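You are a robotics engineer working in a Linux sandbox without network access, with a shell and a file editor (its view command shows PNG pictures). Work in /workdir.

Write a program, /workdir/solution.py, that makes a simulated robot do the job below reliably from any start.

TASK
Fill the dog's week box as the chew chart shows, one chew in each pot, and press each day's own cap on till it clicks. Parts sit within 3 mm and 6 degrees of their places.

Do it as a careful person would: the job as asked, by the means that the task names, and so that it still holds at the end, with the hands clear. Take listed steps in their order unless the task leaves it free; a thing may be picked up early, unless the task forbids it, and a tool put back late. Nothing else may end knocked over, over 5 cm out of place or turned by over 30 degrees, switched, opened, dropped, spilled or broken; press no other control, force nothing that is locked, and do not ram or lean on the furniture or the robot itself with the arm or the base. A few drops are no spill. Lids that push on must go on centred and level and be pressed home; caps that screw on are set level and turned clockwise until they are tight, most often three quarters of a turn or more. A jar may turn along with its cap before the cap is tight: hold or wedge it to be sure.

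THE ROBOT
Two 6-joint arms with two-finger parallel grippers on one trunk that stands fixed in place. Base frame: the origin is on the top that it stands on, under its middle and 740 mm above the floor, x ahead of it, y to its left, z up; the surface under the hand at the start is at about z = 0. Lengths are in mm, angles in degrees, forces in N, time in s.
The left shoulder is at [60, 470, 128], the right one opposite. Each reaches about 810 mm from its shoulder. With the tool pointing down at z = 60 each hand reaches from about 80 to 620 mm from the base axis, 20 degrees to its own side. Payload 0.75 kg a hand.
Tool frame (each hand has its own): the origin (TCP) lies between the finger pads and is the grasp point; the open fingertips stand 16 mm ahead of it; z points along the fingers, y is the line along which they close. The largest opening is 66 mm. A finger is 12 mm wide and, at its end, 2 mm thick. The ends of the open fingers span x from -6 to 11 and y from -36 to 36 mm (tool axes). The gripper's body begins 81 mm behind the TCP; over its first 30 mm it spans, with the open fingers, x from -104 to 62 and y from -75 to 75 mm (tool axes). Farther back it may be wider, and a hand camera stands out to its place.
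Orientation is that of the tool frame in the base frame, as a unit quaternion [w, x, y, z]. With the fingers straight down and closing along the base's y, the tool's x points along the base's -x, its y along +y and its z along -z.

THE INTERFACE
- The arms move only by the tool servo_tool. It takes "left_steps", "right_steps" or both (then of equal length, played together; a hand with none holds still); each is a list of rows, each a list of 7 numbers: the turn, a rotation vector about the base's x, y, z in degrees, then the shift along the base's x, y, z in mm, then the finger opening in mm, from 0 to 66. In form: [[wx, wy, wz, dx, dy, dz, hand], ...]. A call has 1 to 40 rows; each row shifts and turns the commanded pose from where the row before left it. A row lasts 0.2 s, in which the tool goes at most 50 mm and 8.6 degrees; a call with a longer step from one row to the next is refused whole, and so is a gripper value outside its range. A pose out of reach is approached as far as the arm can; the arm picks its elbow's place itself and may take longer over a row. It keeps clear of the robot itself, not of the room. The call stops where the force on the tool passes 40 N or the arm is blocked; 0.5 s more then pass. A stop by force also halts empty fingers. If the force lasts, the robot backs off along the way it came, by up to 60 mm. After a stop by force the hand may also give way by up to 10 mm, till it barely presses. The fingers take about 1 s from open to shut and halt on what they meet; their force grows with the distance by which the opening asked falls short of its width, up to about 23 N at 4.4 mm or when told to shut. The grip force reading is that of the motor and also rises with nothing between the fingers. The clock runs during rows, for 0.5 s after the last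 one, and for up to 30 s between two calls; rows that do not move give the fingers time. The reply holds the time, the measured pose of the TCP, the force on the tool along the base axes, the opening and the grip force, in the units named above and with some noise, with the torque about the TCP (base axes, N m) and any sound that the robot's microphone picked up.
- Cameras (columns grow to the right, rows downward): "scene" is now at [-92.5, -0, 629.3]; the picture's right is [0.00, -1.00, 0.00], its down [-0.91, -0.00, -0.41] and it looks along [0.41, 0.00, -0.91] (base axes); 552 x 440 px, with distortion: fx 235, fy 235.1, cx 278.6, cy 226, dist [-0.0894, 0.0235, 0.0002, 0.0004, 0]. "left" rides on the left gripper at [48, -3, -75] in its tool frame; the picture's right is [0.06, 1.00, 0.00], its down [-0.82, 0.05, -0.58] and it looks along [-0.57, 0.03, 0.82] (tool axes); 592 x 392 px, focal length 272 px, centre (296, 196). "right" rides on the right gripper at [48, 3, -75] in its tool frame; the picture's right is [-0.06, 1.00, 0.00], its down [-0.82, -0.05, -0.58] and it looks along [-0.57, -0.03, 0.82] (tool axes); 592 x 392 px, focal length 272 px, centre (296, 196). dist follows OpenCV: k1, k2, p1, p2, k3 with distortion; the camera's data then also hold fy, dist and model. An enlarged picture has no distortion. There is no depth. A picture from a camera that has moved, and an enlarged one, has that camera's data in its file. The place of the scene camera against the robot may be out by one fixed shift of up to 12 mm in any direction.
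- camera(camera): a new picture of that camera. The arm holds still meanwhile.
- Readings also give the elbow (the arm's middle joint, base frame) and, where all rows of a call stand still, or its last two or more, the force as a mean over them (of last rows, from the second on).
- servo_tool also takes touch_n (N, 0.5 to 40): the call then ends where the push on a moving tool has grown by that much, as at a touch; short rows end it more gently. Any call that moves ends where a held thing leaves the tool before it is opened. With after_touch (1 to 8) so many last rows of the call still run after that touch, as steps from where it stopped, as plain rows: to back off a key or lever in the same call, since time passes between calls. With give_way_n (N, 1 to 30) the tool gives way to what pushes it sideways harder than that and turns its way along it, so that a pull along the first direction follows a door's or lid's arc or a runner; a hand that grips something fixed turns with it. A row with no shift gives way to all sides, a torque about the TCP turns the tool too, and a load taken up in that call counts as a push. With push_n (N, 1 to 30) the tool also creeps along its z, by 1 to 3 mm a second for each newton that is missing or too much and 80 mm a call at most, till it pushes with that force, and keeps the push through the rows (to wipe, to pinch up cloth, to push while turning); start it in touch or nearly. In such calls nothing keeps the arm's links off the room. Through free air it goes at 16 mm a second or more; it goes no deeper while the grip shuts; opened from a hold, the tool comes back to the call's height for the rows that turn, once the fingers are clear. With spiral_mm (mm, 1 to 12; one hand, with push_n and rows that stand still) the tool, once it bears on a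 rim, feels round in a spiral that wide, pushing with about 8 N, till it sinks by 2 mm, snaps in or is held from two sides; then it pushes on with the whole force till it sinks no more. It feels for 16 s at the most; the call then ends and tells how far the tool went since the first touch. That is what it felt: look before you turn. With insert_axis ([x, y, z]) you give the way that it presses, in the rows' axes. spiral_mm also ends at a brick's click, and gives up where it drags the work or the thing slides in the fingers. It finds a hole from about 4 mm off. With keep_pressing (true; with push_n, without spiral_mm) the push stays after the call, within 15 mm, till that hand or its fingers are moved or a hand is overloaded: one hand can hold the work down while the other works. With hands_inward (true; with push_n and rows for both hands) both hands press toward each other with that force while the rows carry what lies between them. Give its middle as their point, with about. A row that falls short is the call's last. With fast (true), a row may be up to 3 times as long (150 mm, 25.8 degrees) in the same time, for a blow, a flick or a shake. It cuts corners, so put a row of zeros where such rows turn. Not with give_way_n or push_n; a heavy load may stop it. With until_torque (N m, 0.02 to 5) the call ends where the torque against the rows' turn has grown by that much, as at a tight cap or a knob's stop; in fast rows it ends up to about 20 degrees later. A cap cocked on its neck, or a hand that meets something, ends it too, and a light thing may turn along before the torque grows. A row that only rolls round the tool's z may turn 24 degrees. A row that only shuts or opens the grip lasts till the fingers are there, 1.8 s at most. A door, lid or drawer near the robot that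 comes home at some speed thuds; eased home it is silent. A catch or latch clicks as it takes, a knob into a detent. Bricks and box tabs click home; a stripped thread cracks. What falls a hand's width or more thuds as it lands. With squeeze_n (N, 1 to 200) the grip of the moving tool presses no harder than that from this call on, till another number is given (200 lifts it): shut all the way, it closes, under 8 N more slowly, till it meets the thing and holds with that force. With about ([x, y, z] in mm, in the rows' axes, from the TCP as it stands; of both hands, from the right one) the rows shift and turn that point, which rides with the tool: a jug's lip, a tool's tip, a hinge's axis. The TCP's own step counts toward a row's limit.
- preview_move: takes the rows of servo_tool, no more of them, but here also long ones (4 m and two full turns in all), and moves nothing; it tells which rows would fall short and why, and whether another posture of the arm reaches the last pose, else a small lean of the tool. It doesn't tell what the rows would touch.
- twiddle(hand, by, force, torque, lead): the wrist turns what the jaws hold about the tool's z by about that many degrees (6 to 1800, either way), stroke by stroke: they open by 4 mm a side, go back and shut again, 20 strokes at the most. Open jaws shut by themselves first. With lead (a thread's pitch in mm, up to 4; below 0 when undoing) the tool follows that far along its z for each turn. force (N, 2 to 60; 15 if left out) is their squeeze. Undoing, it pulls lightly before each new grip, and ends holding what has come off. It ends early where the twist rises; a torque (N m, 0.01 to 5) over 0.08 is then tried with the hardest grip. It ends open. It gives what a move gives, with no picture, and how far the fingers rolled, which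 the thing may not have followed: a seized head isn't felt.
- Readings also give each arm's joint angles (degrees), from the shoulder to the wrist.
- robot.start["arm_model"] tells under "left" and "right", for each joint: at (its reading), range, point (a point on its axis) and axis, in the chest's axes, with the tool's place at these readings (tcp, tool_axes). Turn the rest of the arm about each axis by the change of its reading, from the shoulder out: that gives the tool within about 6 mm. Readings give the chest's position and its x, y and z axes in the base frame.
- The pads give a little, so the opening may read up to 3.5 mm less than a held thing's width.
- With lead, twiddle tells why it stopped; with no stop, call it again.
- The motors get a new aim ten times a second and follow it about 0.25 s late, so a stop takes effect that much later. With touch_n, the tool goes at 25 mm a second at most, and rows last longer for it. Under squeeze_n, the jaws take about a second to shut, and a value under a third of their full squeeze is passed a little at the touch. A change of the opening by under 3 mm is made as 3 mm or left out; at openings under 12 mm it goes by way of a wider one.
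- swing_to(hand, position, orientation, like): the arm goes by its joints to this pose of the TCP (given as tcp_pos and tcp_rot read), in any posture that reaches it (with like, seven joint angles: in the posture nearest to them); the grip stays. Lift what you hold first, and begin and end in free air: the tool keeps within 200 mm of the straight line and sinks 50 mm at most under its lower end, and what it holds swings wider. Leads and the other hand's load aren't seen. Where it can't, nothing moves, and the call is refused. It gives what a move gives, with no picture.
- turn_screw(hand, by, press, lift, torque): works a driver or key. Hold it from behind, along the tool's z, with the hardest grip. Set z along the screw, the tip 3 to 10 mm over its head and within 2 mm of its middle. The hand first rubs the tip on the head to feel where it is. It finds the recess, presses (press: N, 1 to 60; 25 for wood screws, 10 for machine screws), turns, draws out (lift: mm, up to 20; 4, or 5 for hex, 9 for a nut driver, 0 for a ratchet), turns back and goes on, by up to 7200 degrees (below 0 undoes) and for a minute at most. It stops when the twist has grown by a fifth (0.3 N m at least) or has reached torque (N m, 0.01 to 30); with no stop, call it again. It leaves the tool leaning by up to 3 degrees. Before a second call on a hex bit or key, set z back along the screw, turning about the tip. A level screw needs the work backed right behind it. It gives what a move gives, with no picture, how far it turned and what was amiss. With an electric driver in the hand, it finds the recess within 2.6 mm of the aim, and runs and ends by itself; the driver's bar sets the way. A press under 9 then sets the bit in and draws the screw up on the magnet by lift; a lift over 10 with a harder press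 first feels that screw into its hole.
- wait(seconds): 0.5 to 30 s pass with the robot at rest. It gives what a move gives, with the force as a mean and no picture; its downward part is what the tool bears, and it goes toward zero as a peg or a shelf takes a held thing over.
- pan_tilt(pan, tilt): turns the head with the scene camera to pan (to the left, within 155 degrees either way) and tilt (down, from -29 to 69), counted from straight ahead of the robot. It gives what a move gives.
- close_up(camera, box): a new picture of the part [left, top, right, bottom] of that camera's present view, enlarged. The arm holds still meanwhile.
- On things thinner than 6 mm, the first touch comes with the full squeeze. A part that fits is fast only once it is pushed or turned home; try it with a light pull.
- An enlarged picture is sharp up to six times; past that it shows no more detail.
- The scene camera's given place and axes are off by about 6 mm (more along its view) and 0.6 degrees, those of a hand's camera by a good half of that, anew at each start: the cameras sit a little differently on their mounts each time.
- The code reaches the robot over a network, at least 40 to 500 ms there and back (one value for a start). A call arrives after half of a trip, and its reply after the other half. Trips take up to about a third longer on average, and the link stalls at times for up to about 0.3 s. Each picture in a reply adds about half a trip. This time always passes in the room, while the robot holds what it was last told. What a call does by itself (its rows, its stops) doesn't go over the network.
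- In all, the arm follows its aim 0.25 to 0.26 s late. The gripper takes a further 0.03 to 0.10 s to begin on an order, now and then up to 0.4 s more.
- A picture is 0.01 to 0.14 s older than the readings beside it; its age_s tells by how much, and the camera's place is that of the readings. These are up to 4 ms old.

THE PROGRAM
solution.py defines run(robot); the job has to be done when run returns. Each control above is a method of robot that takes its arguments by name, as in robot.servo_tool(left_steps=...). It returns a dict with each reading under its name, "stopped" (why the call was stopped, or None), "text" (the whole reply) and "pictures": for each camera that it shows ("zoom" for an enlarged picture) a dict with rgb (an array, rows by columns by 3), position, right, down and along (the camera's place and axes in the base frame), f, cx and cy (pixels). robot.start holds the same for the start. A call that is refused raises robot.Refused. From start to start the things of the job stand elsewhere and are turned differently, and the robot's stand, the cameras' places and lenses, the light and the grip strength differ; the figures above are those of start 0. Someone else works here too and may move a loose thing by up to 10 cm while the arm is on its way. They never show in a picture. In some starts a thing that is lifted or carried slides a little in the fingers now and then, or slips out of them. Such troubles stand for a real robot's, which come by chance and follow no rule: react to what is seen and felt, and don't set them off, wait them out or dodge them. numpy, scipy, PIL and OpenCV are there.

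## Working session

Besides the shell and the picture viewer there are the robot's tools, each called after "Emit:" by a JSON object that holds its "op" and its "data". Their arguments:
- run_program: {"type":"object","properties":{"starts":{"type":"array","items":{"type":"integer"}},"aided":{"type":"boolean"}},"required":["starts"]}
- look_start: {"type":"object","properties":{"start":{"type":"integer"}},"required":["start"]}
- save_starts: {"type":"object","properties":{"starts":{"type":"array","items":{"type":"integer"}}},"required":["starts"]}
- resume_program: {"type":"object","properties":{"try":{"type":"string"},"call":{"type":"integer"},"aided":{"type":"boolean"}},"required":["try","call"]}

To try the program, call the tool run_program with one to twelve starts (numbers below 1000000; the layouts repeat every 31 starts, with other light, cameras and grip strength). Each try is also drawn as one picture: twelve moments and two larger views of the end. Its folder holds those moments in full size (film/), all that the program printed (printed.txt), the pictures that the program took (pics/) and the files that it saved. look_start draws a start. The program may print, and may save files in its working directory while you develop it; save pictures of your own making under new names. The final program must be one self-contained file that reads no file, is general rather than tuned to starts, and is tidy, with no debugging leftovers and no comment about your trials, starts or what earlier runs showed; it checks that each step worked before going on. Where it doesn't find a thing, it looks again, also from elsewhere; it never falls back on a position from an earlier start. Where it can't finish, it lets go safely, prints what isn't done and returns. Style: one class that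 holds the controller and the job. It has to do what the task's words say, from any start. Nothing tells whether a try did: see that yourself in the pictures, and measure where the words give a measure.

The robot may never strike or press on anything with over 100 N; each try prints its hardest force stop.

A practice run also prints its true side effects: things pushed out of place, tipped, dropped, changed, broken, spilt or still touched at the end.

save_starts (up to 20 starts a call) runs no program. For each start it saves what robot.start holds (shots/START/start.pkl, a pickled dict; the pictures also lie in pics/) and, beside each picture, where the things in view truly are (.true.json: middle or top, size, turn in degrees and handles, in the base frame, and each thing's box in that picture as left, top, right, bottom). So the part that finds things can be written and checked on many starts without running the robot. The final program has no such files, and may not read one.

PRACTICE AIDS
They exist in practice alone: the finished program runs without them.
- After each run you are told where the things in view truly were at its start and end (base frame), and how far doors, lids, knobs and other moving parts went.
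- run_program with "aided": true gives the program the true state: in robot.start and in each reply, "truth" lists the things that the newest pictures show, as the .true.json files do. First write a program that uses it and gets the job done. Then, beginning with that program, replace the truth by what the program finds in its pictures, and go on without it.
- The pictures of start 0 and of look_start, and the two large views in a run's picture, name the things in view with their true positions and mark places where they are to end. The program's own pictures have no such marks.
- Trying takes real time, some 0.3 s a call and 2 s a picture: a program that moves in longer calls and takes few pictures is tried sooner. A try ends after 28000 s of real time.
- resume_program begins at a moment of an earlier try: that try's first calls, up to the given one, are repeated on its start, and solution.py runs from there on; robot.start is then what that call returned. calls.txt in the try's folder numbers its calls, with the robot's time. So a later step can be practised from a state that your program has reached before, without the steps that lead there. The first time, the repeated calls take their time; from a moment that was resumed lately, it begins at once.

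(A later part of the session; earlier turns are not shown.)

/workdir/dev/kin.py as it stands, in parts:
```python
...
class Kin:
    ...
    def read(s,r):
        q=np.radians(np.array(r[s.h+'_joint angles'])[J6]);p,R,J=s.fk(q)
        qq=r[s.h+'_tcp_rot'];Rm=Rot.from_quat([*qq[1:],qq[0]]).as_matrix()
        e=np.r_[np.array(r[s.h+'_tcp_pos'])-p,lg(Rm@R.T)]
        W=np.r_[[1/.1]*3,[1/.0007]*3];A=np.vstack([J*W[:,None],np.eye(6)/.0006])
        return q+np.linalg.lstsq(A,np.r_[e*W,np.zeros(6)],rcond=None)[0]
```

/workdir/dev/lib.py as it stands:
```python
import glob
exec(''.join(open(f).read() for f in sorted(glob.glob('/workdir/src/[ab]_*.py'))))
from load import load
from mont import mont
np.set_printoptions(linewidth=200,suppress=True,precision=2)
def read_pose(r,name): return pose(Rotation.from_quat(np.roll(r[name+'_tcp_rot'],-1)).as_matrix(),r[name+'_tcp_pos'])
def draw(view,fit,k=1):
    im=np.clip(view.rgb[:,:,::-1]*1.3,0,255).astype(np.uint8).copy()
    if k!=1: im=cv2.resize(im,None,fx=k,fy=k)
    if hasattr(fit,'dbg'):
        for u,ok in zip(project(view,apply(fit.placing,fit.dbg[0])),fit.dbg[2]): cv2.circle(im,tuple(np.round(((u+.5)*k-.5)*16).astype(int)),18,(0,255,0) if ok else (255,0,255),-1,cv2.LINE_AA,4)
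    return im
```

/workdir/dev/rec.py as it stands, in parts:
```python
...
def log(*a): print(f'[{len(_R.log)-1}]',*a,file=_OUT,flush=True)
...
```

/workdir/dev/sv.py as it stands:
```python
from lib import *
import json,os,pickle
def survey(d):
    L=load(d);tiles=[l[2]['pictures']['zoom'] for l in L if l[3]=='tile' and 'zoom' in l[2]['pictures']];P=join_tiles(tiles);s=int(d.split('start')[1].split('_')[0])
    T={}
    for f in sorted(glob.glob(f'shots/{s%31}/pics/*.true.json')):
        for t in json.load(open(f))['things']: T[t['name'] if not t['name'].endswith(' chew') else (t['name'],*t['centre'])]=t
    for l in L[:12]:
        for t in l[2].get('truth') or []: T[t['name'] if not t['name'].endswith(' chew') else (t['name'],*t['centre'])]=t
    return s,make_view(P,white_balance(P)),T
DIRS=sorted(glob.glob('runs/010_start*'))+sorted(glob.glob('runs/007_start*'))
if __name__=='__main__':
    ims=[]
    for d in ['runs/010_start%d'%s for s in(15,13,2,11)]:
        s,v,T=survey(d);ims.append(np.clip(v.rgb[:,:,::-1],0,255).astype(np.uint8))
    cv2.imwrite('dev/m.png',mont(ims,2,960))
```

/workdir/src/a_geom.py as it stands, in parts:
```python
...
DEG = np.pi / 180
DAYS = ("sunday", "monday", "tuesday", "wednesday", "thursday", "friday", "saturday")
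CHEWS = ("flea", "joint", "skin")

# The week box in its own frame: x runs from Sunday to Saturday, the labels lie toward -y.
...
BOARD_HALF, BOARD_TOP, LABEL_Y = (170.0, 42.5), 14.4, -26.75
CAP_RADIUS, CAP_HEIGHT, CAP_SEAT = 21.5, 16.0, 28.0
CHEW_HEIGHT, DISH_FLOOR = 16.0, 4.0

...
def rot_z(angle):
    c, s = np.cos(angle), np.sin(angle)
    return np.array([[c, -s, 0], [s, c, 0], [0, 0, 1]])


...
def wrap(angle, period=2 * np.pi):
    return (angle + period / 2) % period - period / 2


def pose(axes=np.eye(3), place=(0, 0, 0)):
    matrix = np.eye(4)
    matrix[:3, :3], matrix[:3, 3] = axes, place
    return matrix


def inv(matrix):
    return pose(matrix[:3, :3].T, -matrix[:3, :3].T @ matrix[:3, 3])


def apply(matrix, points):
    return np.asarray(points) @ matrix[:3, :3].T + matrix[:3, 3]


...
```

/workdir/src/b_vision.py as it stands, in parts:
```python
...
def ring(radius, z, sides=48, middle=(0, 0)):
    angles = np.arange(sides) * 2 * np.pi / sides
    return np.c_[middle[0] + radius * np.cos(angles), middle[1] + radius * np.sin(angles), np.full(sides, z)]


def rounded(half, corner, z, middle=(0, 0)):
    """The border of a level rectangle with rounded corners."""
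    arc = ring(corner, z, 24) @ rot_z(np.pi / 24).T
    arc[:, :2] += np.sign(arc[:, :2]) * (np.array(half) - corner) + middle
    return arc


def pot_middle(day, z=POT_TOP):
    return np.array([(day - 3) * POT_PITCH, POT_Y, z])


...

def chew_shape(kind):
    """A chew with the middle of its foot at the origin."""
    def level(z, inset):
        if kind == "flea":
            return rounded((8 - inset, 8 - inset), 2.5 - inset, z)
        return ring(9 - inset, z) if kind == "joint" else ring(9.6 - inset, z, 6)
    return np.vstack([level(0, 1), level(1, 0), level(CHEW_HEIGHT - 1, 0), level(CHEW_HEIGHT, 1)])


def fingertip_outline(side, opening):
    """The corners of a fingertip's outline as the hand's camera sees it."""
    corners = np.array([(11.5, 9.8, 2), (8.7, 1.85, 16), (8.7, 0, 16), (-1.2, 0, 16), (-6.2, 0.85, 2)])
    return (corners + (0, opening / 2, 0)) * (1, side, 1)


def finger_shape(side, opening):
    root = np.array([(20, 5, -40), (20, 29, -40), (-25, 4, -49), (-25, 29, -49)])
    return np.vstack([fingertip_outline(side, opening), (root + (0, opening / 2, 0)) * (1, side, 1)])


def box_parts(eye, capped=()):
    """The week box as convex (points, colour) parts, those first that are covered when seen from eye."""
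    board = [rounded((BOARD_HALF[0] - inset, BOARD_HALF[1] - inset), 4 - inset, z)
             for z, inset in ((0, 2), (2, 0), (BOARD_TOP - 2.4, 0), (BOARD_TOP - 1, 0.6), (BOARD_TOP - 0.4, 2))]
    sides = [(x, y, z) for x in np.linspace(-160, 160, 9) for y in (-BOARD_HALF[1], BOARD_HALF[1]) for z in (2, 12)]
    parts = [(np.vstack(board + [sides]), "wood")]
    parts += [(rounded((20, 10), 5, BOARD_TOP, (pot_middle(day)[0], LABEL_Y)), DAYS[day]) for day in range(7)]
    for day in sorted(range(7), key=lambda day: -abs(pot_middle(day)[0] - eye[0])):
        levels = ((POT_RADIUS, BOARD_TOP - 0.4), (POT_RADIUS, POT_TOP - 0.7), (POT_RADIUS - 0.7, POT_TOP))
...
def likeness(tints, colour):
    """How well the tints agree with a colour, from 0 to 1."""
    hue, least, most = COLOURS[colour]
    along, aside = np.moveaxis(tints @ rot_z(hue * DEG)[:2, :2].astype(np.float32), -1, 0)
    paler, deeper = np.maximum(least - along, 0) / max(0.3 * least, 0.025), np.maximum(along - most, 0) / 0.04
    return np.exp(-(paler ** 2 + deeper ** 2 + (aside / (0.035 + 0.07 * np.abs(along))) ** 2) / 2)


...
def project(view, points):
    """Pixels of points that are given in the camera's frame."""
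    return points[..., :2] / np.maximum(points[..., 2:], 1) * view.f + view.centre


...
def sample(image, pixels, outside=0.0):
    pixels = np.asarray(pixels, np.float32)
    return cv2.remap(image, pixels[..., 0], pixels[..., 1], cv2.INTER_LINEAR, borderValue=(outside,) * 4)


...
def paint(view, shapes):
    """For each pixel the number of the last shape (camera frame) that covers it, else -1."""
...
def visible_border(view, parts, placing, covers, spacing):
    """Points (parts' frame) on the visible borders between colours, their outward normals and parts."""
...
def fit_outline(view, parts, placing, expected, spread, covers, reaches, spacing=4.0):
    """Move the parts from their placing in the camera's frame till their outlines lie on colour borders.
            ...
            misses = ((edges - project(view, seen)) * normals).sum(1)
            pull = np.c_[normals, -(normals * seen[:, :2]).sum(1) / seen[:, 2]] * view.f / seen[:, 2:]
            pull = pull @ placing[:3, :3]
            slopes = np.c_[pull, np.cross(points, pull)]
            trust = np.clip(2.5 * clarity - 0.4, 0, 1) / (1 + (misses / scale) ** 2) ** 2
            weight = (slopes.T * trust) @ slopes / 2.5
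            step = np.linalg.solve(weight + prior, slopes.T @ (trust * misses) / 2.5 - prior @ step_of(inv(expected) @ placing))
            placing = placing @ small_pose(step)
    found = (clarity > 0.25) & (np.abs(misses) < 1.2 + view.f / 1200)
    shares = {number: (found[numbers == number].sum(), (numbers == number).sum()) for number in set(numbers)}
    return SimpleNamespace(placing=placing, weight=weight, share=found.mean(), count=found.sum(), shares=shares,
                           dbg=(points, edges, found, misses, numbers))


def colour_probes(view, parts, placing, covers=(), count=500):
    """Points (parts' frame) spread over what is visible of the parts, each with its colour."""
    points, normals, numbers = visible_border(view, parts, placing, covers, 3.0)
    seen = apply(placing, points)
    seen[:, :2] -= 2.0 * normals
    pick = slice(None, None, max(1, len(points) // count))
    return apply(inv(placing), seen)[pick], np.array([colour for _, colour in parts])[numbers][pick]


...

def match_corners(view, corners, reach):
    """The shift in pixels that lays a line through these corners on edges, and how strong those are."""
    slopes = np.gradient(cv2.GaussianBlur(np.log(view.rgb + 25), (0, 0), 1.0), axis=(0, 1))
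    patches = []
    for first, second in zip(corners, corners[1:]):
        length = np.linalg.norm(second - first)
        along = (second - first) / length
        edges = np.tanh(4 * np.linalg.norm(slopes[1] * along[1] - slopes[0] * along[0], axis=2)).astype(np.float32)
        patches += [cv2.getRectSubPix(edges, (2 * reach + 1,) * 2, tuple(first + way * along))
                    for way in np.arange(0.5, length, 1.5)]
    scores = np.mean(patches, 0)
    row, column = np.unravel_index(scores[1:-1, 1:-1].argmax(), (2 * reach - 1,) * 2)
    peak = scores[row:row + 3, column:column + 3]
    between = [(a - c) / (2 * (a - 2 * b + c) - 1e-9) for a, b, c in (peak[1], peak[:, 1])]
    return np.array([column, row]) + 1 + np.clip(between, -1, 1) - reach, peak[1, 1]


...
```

```bash
cd /workdir
python3 - <<'EOF'
s=open('src/b_vision.py').read()
a=s.index('def chew_shape');b=s.index('def fingertip_outline')
s=s[:a]+'''def chew_shape(kind):
    """A chew with the middle of its foot at the origin and, if it has flat sides, one facing y."""
    sides, width, corner = CHEWS[kind]

    def level(z, inset):
        arcs = ring(corner - inset, z, 24) @ rot_z(np.pi / 24).T
        bearings = (np.floor((np.arange(24) + 0.5) * sides / 24 - sides / 4) + sides / 4 + 0.5) * 2 * np.pi / sides
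        return arcs + np.c_[np.cos(bearings), np.sin(bearings), 0 * bearings] * (width / 2 - corner) / np.cos(np.pi / sides)
    return np.vstack([level(0, 1), level(1.2, 0), level(HEIGHT - 1.2, 0), level(HEIGHT, 1)])


def on_chart(points):
    """Points of the sheet (from its top left corner, right and down) in the chart's frame."""
    points = np.asarray(points, float)
    up = CHART_SIZE[1] - points[..., 1]
    return np.stack([points[..., 0] - CHART_SIZE[0] / 2, up * np.sin(CHART_LEAN), 2 + up * np.cos(CHART_LEAN)], -1)


def chart_row(day):
    return 57 + 36.85 * day


def chart_parts():
    sheet = on_chart([(x, y) for x in (0, CHART_SIZE[0]) for y in (0, CHART_SIZE[1])])
    return [(sheet, "grey")] + [(on_chart(rounded((41.5, 15.2), 7, 0, (58.2, chart_row(day)))), DAYS[day]) for day in range(7)]


'''+s[b:]
s=s.replace('CAP_HEIGHT','HEIGHT')
a=s.index('def colour_probes');b=s.index('def match_corners')
s=s[:a]+'''def colour_maps(view, colours, blur):
    return {colour: cv2.GaussianBlur(likeness(view.tints, colour).astype(np.float32), (0, 0), blur) for colour in colours}


def best_shift(view, parts, placing, covers, reach, turns):
    """The placing, shifted and turned in the parts' xy plane, at which their colours end at their borders."""
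    line = np.linspace(-reach, reach, 21)
    shifts = np.array([(x, y, 0) for x in line for y in line])
    maps, best = colour_maps(view, {colour for _, colour in parts}, 1.2), (-np.inf, placing)
    for turn in turns:
        turned = placing @ pose(rot_z(turn))
        points, normals, numbers = visible_border(view, parts, turned, covers, 6.0 if len(parts) > 1 else 3.0)
        if len(points) < 12:
            continue
        colours = np.array([colour for _, colour in parts])[numbers]
        pixels = project(view, apply(turned, points + shifts[:, None]))
        scores = sum(side * sample(maps[colour], (pixels - 2.5 * side * normals)[:, colours == colour]).sum(1)
                     for colour in set(colours) for side in (1, -1)) / len(points)
        if scores.max() > best[0]:
            best = (scores.max(), turned @ pose(place=shifts[scores.argmax()]))
    return best[1]


def search_table(view, probes, xs, ys, yaws):
    """The pose on the table at which the probes (points, colour, weight) best show their colours."""
    maps, best = colour_maps(view, {colour for _, colour, _ in probes}, 2.0), (-np.inf, None)
    places = np.array([(x, y, 0) for x in xs for y in ys])
    for yaw in yaws:
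        scores = sum(weight * sample(maps[colour], project(view, apply(inv(view.pose), points @ rot_z(yaw).T + places[:, None]))).mean(1)
                     for points, colour, weight in probes)
        if scores.max() > best[0]:
            best = (scores.max(), pose(rot_z(yaw), places[scores.argmax()]))
    return best[1]


def level_pose(found, z=0.0):
    return pose(rot_z(np.arctan2(found[1, 0], found[0, 0])), [*found[:2, 3], z])


def refine_on_table(view, parts, rough):
    placing = inv(view.pose) @ rough
    fit = fit_outline(view, parts, placing, placing, np.diag(np.r_[10, 10, 3, 0.4 * DEG, 0.4 * DEG, 4 * DEG] ** 2), [], (10, 6, 4, 3))
    return level_pose(view.pose @ fit.placing) if fit.share > 0.4 else None


def find_box(view, capped):
    labels = np.array([(x, y, BOARD_TOP) for x in (-14, 0, 14) for y in (LABEL_Y - 7, LABEL_Y + 6)])
    board = [(x, 36, BOARD_TOP) for x in np.linspace(-160, 160, 8)] + [(x, y, BOARD_TOP) for x in (-165, 165) for y in (-30, 0)]
    probes = [(labels + pot_middle(day, 0) * (1, 0, 0), DAYS[day], 1) for day in range(7)] + [(np.array(board), "wood", 4)]
    rough = search_table(view, probes, np.arange(60, 560, 8), np.arange(-400, 400, 8), np.arange(0, 360, 5) * DEG)
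    return refine_on_table(view, box_parts(apply(inv(rough), view.pose[:3, 3]), capped), rough)


def find_chart(view):
    probes = [(on_chart([(x, chart_row(day) + y) for x in (24, 92) for y in (-8, 8)]), DAYS[day], 1) for day in range(7)]
    probes.append((on_chart([(x, y) for x in (110, 410) for y in (10, 150, 290)]), "grey", 4))
    rough = search_table(view, probes, np.arange(300, 720, 8), np.arange(-400, 400, 8), np.arange(-140, -39, 4) * DEG)
    return refine_on_table(view, chart_parts(), rough)


def chew_shown(view, points):
    """Which chew's colour these world points have, if any."""
    tints = sample(view.tints, project(view, apply(inv(view.pose), points))[None])[0]
    shares = {kind: likeness(tints, kind).mean() for kind in CHEWS}
    kind = max(shares, key=shares.get)
    return kind if shares[kind] > 0.3 else None


def read_chart(view, chart):
    """Each day's chew, by the symbol beside the day's label."""
    return [chew_shown(view, apply(chart, on_chart(ring(6, 0, 12, (135, chart_row(day)))))) for day in range(7)]


def from_above(view, middle, half, z, covers):
    """The view laid on the level z round a place, at 2 mm a pixel: tints, brightness and world points."""
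    xs, ys = (np.arange(at - reach, at + reach, 2.0) for at, reach in zip(middle, half))
    points = np.dstack([*np.meshgrid(xs, ys), np.full((len(ys), len(xs)), z)])
    pixels = project(view, apply(inv(view.pose), points))
    free = (paint(view, covers) < 0).astype(np.float32)[..., None]
    return sample(view.tints * free, pixels), sample(view.rgb * free, pixels).mean(2), points


def find_spots(above, colour):
    """Places of things of this colour and size in a view from above, the likeliest first."""
    tints, _, points = above
    area = 400 if colour in CHEWS else 1900
    like = likeness(tints, colour)
    mask = cv2.morphologyEx((like > 0.5).astype(np.uint8), cv2.MORPH_CLOSE, np.ones((3, 3), np.uint8))
    spots = []
    for outline in cv2.findContours(mask, cv2.RETR_EXTERNAL, cv2.CHAIN_APPROX_SIMPLE)[0]:
        if cv2.contourArea(outline) * 4 < 0.15 * area:
            continue
        inside = cv2.fillConvexPoly(np.zeros_like(mask), cv2.convexHull(outline), 1) > 0
        sides = np.array(cv2.minAreaRect(outline)[1]) + 1
        quality = like[inside].mean() * np.exp(-np.log(4 * inside.sum() / area) ** 2) * min(1, 1.5 * sides.min() / sides.max())
        if quality > 0.2:
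            spots.append((quality, points[inside].mean(0)))
    return [place for _, place in sorted(spots, key=lambda spot: -spot[0])]


def find_dish(above):
    tints, brightness, points = above
    white = (likeness(tints, "grey") > 0.5) & (brightness > 85)
    mask = cv2.morphologyEx(white.astype(np.uint8), cv2.MORPH_CLOSE, np.ones((5, 5), np.uint8))
    for outline in sorted(cv2.findContours(mask, cv2.RETR_EXTERNAL, cv2.CHAIN_APPROX_SIMPLE)[0], key=cv2.contourArea)[::-1]:
        middle, sides, angle = cv2.minAreaRect(points[outline[:, 0, 1], outline[:, 0, 0], :2].astype(np.float32))
        if np.abs(np.sort(sides)[::-1] - 2 * np.array(DISH_HALF)).max() < 35:
            return pose(rot_z((angle + 90 * (sides[0] < sides[1])) * DEG), [*middle, 0])
    return None


'''+s[b:]
s=s.replace('(np.abs(misses) < 1.2 + view.f / 1200)','(np.abs(misses) < np.maximum(1.3, 0.45 * view.f / seen[:, 2]))')
open('src/b_vision.py','w').write(s)
s=open('src/a_geom.py').read()
s=s.replace('CHEWS = ("flea", "joint", "skin")\n','# Each chew\'s number of sides, its width across them and the radius of its corners.\nCHEWS = {"flea": (4, 16.2, 2.5), "joint": (4, 18.0, 9.0), "skin": (6, 17.0, 2.5)}\n')
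s=s.replace('''CAP_RADIUS, CAP_HEIGHT, CAP_SEAT = 21.5, 16.0, 28.0
CHEW_HEIGHT, DISH_FLOOR = 16.0, 4.0''','''# Caps and chews are equally high; a cap that is on has its lower edge at CAP_SEAT.
HEIGHT, CAP_RADIUS, CAP_SEAT = 16.0, 21.5, 28.0
DISH_HALF, DISH_FLOOR = (100.0, 75.0), 4.0
CHART_SIZE, CHART_LEAN, CHART_DEPTH = (420.0, 300.0), 30 * DEG, 193.0''')
open('src/a_geom.py','w').write(s)
EOF
cat > dev/t_sv.py <<'EOF'
from sv import *
import time
def err(X,t,off=0):
    if X is None: return None
    F=pose(rot_z(t['yaw']*DEG),[*t['centre'][:2],0])@pose(place=(0,off,0));return np.r_[X[:2,3]-F[:2,3],wrap(np.arctan2(X[1,0],X[0,0])-t['yaw']*DEG)/DEG].round().astype(int)
for d in DIRS:
    s,v,T=survey(d);t0=time.time();box=find_box(v,());ch=find_chart(v)
    cov=[apply(inv(v.pose)@box,np.vstack([p for p,_ in box_parts(np.zeros(3))])*[1.02,1.08,1]),apply(inv(v.pose)@ch,chart_parts()[0][0])]
    ab=from_above(v,(360,-40),(400,640),10,cov);dish=find_dish(ab);E=[];ex=0
    for day in DAYS:
        sp=find_spots(ab,day);ex+=max(len(sp)-1,0);E.append(sp[0][:2]-T[day+' cap']['centre'][:2] if sp else [999,999])
    E=np.array(E);C=[]
    for k in CHEWS:
        sp=find_spots(ab,k);tr=np.array([t['centre'][:2] for n,t in T.items() if n[0]==k+' chew'])
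        C.append([int(np.linalg.norm(tr-p[:2]+np.median(E,0),axis=1).min()) for p in sp])
    print(s,'box',err(box,T['week box']),'chart',err(ch,T['chew chart'],-92) if 'chew chart' in T else '?',''.join((k or '?')[0] for k in read_chart(v,ch)),'dish',err(dish,T['chew dish']),'caps',np.median(E,0).round(),abs(E-np.median(E,0)).max().round(),ex,C,'%.1f'%(time.time()-t0))
EOF
python3 dev/t_sv.py
```

```text
10 box [12 -4  0] chart ? fjsjjsj dish [ 11  -3 180] caps [10. -5.] 1.0 0 [[2], [3, 2, 2, 2], [2, 1]] 2.2
11 box [13 -1 -1] chart ? fjsjjsj dish [ 14  -1 180] caps [ 9. -2.] 4.0 0 [[8], [9, 9, 9, 9, 1009, 38, 1019, 1003], [8, 8]] 2.1
12 box [-3  1  0] chart [-6  1 -2] fjsjjsj dish [  1   3 180] caps [-4.  2.] 3.0 0 [[6], [6, 6, 6, 6], [5, 6]] 2.0
13 box [-6  4  0] chart [-8  4 -1] fjsjjsj dish [ -5   2 180] caps [-10.   8.] 4.0 0 [[8], [8, 8, 8, 9], [8, 9]] 2.1
14 box [-6 -2  0] chart [-12   0  -1] fjsjjsj dish [ -8  -1 180] caps [-8. -0.] 1.0 0 [[2], [2, 2, 3, 3], [2, 2]] 2.1
15 box [10 -4  0] chart [ 6 -4 -1] fjsjjsj dish [   9   -5 -180] caps [ 8. -0.] 5.0 0 [[4], [4, 3, 5, 4, 42], [4, 4]] 2.1
18 box [-1  3  0] chart ? fjsjjsj dish [ -3   2 180] caps [-5.  6.] 2.0 0 [[4], [4, 5, 4, 5, 979, 525], [4, 4]] 2.1
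2 box [10 13  0] chart [ 5 13  0] fjsjjsj dish [  16   20 -180] caps [17.  4.] 5.0 0 [[17], [15, 14, 17, 18], [16, 18]] 2.4
22 box [-5 11  0] chart [-9 12 -1] fjsjjsj dish [ -2  18 180] caps [0. 8.] 5.0 0 [[12], [12, 10, 10, 12, 959, 539], [10, 13]] 2.2
30 box [7 2 0] chart ? fjsjjsj dish [ -1  -5 180] caps [-0.  7.] 6.0 0 [[11], [10, 10, 9, 10, 968, 959, 303], [10, 11]] 2.3
5 box [ 2 -1  0] chart [-2  0 -1] fjsjjsj dish [  -1   -2 -180] caps [ 3. -2.] 1.0 0 [[1], [1, 1, 1, 1, 45, 974], [0, 1]] 2.4
6 box [ -1 -10   0] chart ? fjsjjsj dish [ -1 -10 179] caps [-3. -9.] 2.0 0 [[3], [3, 3, 3, 4], [3, 3]] 2.2
19 box [0 3 0] chart [-6  5 -1] fjsjjsj dish [   0    6 -180] caps [-0.  3.] 2.0 1 [[6], [6, 5, 6, 6, 954, 554, 921, 930], [6, 8]] 2.3
24 box [-4  3  0] chart [-10   2  -1] fjsjjsj dish [ -5   2 180] caps [-12.   7.] 5.0 0 [[9], [10, 10, 9, 9, 952, 929, 503, 960], [9, 9]] 2.6
26 box [5 4 0] chart [ 1  6 -2] fjsjjsj dish [  4   5 179] caps [-1. 11.] 4.0 0 [[9], [8, 9, 9, 10, 37, 953], [9, 8]] 2.6
29 box [ 0 15  0] chart [-6 18  0] fjsjjsj dish [  -5   14 -179] caps [ 2. 13.] 3.0 0 [[5], [6, 5, 5, 6, 922, 48, 591, 893, 901], [4, 6]] 2.3
3 box [19 -7  0] chart [21 -6  2] fjsjjsj dish [  14  -11 -180] caps [21. -8.] 4.0 0 [[4], [4, 4, 5, 6, 1002, 49], [3, 6]] 2.5
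7 box [ 5 -6  0] chart [ 1 -6 -1] fjsjjsj dish [  2  -7 180] caps [ 1. -4.] 4.0 0 [[4], [4, 4, 5, 4, 41], [4, 4]] 2.7
```

```bash
cd /workdir && ls && ls dev src && wc -l src/*
```

```text
__pycache__
dev
pics
runs
shots
solution.py
src
start0
dev:
base.py
boxdata.pkl
build.sh
core0.py
exp1.py
exp2.py
exp3.py
exp4.py
fr.py
fr2.py
g1.py
geo.py
kin.py
lib.py
load.py
m.png
mont.py
ov0.png
ov1.png
ov2.png
ov3.png
overview.py
rec.py
sv.py
t_box.py
t_chart.py
t_col.py
t_err.py
t_f.py
t_f2.py
t_k.py
t_sv.py
v1.py

src:
a_geom.py
b_vision.py
c_job.py
  141 src/a_geom.py
  394 src/b_vision.py
  201 src/c_job.py
  736 total
```

```bash
cd /workdir && cat src/a_geom.py
```

```text
"""Fill the dog's week box as the chew chart shows and press each day's cap on.

Lengths are in mm, angles in radians and poses are 4 x 4 matrices. The world frame is the robot's
base frame with the table top at z = 0.
"""
import itertools
from types import SimpleNamespace

import cv2
import numpy as np
from scipy.ndimage import gaussian_filter1d, uniform_filter1d
from scipy.spatial.transform import Rotation

DEG = np.pi / 180
DAYS = ("sunday", "monday", "tuesday", "wednesday", "thursday", "friday", "saturday")
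# Each chew's number of sides, its width across them and the radius of its corners.
CHEWS = {"flea": (4, 16.2, 2.5), "joint": (4, 18.0, 9.0), "skin": (6, 17.0, 2.5)}

# The week box in its own frame: x runs from Sunday to Saturday, the labels lie toward -y.
POT_PITCH, POT_Y, POT_RADIUS, POT_BORE, POT_TOP = 46.0, 11.3, 18.0, 15.0, 36.0
BOARD_HALF, BOARD_TOP, LABEL_Y = (170.0, 42.5), 14.4, -26.75
# Caps and chews are equally high; a cap that is on has its lower edge at CAP_SEAT.
HEIGHT, CAP_RADIUS, CAP_SEAT = 16.0, 21.5, 28.0
DISH_HALF, DISH_FLOOR = (100.0, 75.0), 4.0
CHART_SIZE, CHART_LEAN, CHART_DEPTH = (420.0, 300.0), 30 * DEG, 193.0

# The point between the fingertips, in the tool's frame.
TIP = np.array([3.7, 0.0, 16.0])
# How far each joint trails its command, and how unsure its reading is.
FRICTION = np.array([0.13, 1.1, 0.45, 0.1, 0.22, 0.15]) * DEG
STIFFNESS = np.array([100, 280, 420, 25, 60, 20]) * 1000.0
JOINT_DOUBT = np.array([1.0, 1.0, 1.2, 3.0, 2.0, 3.0]) * DEG

# The mat's colour in white light, and for each other colour its hue (degrees) and least and most saturation.
MAT = (56, 72, 65)
COLOURS = {
    "grey": (0, -0.04, 0.04), "wood": (66, 0.17, 0.33),
    "sunday": (32, 0.42, 1), "monday": (53, 0.38, 1), "tuesday": (82, 0.29, 1), "wednesday": (147, 0.24, 1),
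    "thursday": (-148, 0.23, 1), "friday": (-107, 0.27, 1), "saturday": (-68, 0.19, 1),
    "flea": (32, 0.22, 1), "joint": (50, 0.11, 0.38), "skin": (120, 0.13, 1),
}


# ---------------------------------------------------------------- poses and the arm's geometry

def rot(vector):
    return cv2.Rodrigues(np.array(vector, float))[0]


def rot_y(angle):
    c, s = np.cos(angle), np.sin(angle)
    return np.array([[c, 0, s], [0, 1, 0], [-s, 0, c]])


def rot_z(angle):
    c, s = np.cos(angle), np.sin(angle)
    return np.array([[c, -s, 0], [s, c, 0], [0, 0, 1]])


def turn_of(axes):
    return Rotation.from_matrix(axes).as_rotvec()


def wrap(angle, period=2 * np.pi):
    return (angle + period / 2) % period - period / 2


def pose(axes=np.eye(3), place=(0, 0, 0)):
    matrix = np.eye(4)
    matrix[:3, :3], matrix[:3, 3] = axes, place
    return matrix


def inv(matrix):
    return pose(matrix[:3, :3].T, -matrix[:3, :3].T @ matrix[:3, 3])


def apply(matrix, points):
    return np.asarray(points) @ matrix[:3, :3].T + matrix[:3, 3]


def small_pose(step):
    """The pose of a step (shift, rotation vector)."""
    return pose(rot(step[3:]), step[:3])


def step_of(matrix):
    return np.r_[matrix[:3, 3], turn_of(matrix[:3, :3])]


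def tool_axes(yaw, lean=0.0):
    """Fingers down, the camera looking toward yaw, leaning that way about the closing line."""
    return rot_z(yaw) @ rot_y(np.pi - lean)


def forward(arm, q):
    axes = rot_z(q[0]) @ rot_y(q[1])
    place = arm.shoulder + arm.links[0] * axes[:, 2]
    axes = axes @ rot_y(q[2])
    place = place + arm.links[1] * axes[:, 2]
    axes = axes @ rot_z(q[3]) @ rot_y(q[4]) @ rot_z(q[5])
    return pose(axes, place + arm.links[2] * axes[:, 2])


def inverse(arm, tool):
    """Waist, shoulder, elbow, forearm roll, wrist and tool roll; out of reach, the elbow is straight."""
    upper, fore, hand = arm.links
    wrist = tool[:3, 3] - hand * tool[:3, 2] - arm.shoulder
    bend = np.arccos(np.clip((wrist @ wrist - upper ** 2 - fore ** 2) / (2 * upper * fore), -1, 1))
    waist = np.arctan2(wrist[1], wrist[0])
    shoulder = np.arctan2(np.hypot(*wrist[:2]), wrist[2]) - np.arctan2(fore * np.sin(bend), upper + fore * np.cos(bend))
    rest = (rot_z(waist) @ rot_y(shoulder + bend)).T @ tool[:3, :3]
    return np.array([waist, shoulder, bend, np.arctan2(rest[1, 2], rest[0, 2]),
                     np.arccos(np.clip(rest[2, 2], -1, 1)), np.arctan2(rest[2, 1], -rest[2, 0])])



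def point_slopes(arm, q, point=(0, 0, 0)):
    """The shift of a point of the tool and the tool's turn (base axes) for a unit turn of each joint."""
    here, columns = forward(arm, q), []
    for nudge in np.eye(6) * 1e-4:
        there = forward(arm, q + nudge)
        turn = there[:3, :3] @ here[:3, :3].T
        columns.append([*(apply(there, point) - apply(here, point)), turn[2, 1], turn[0, 2], turn[1, 0]])
    return np.array(columns).T / 1e-4


def sag(q):
    """What the command must add for the arm's weight."""
    return np.array([0, -2 * DEG * np.sin(q[1]), 0, 0, 0, 0])


def read_pose(reply, name):
    return pose(Rotation.from_quat(np.roll(reply[name + "_tcp_rot"], -1)).as_matrix(), reply[name + "_tcp_pos"])


def picture_pose(picture):
    left, _, right = np.linalg.svd(np.c_[picture["right"], picture["down"], picture["along"]])
    return pose(left @ right, picture["position"])
```

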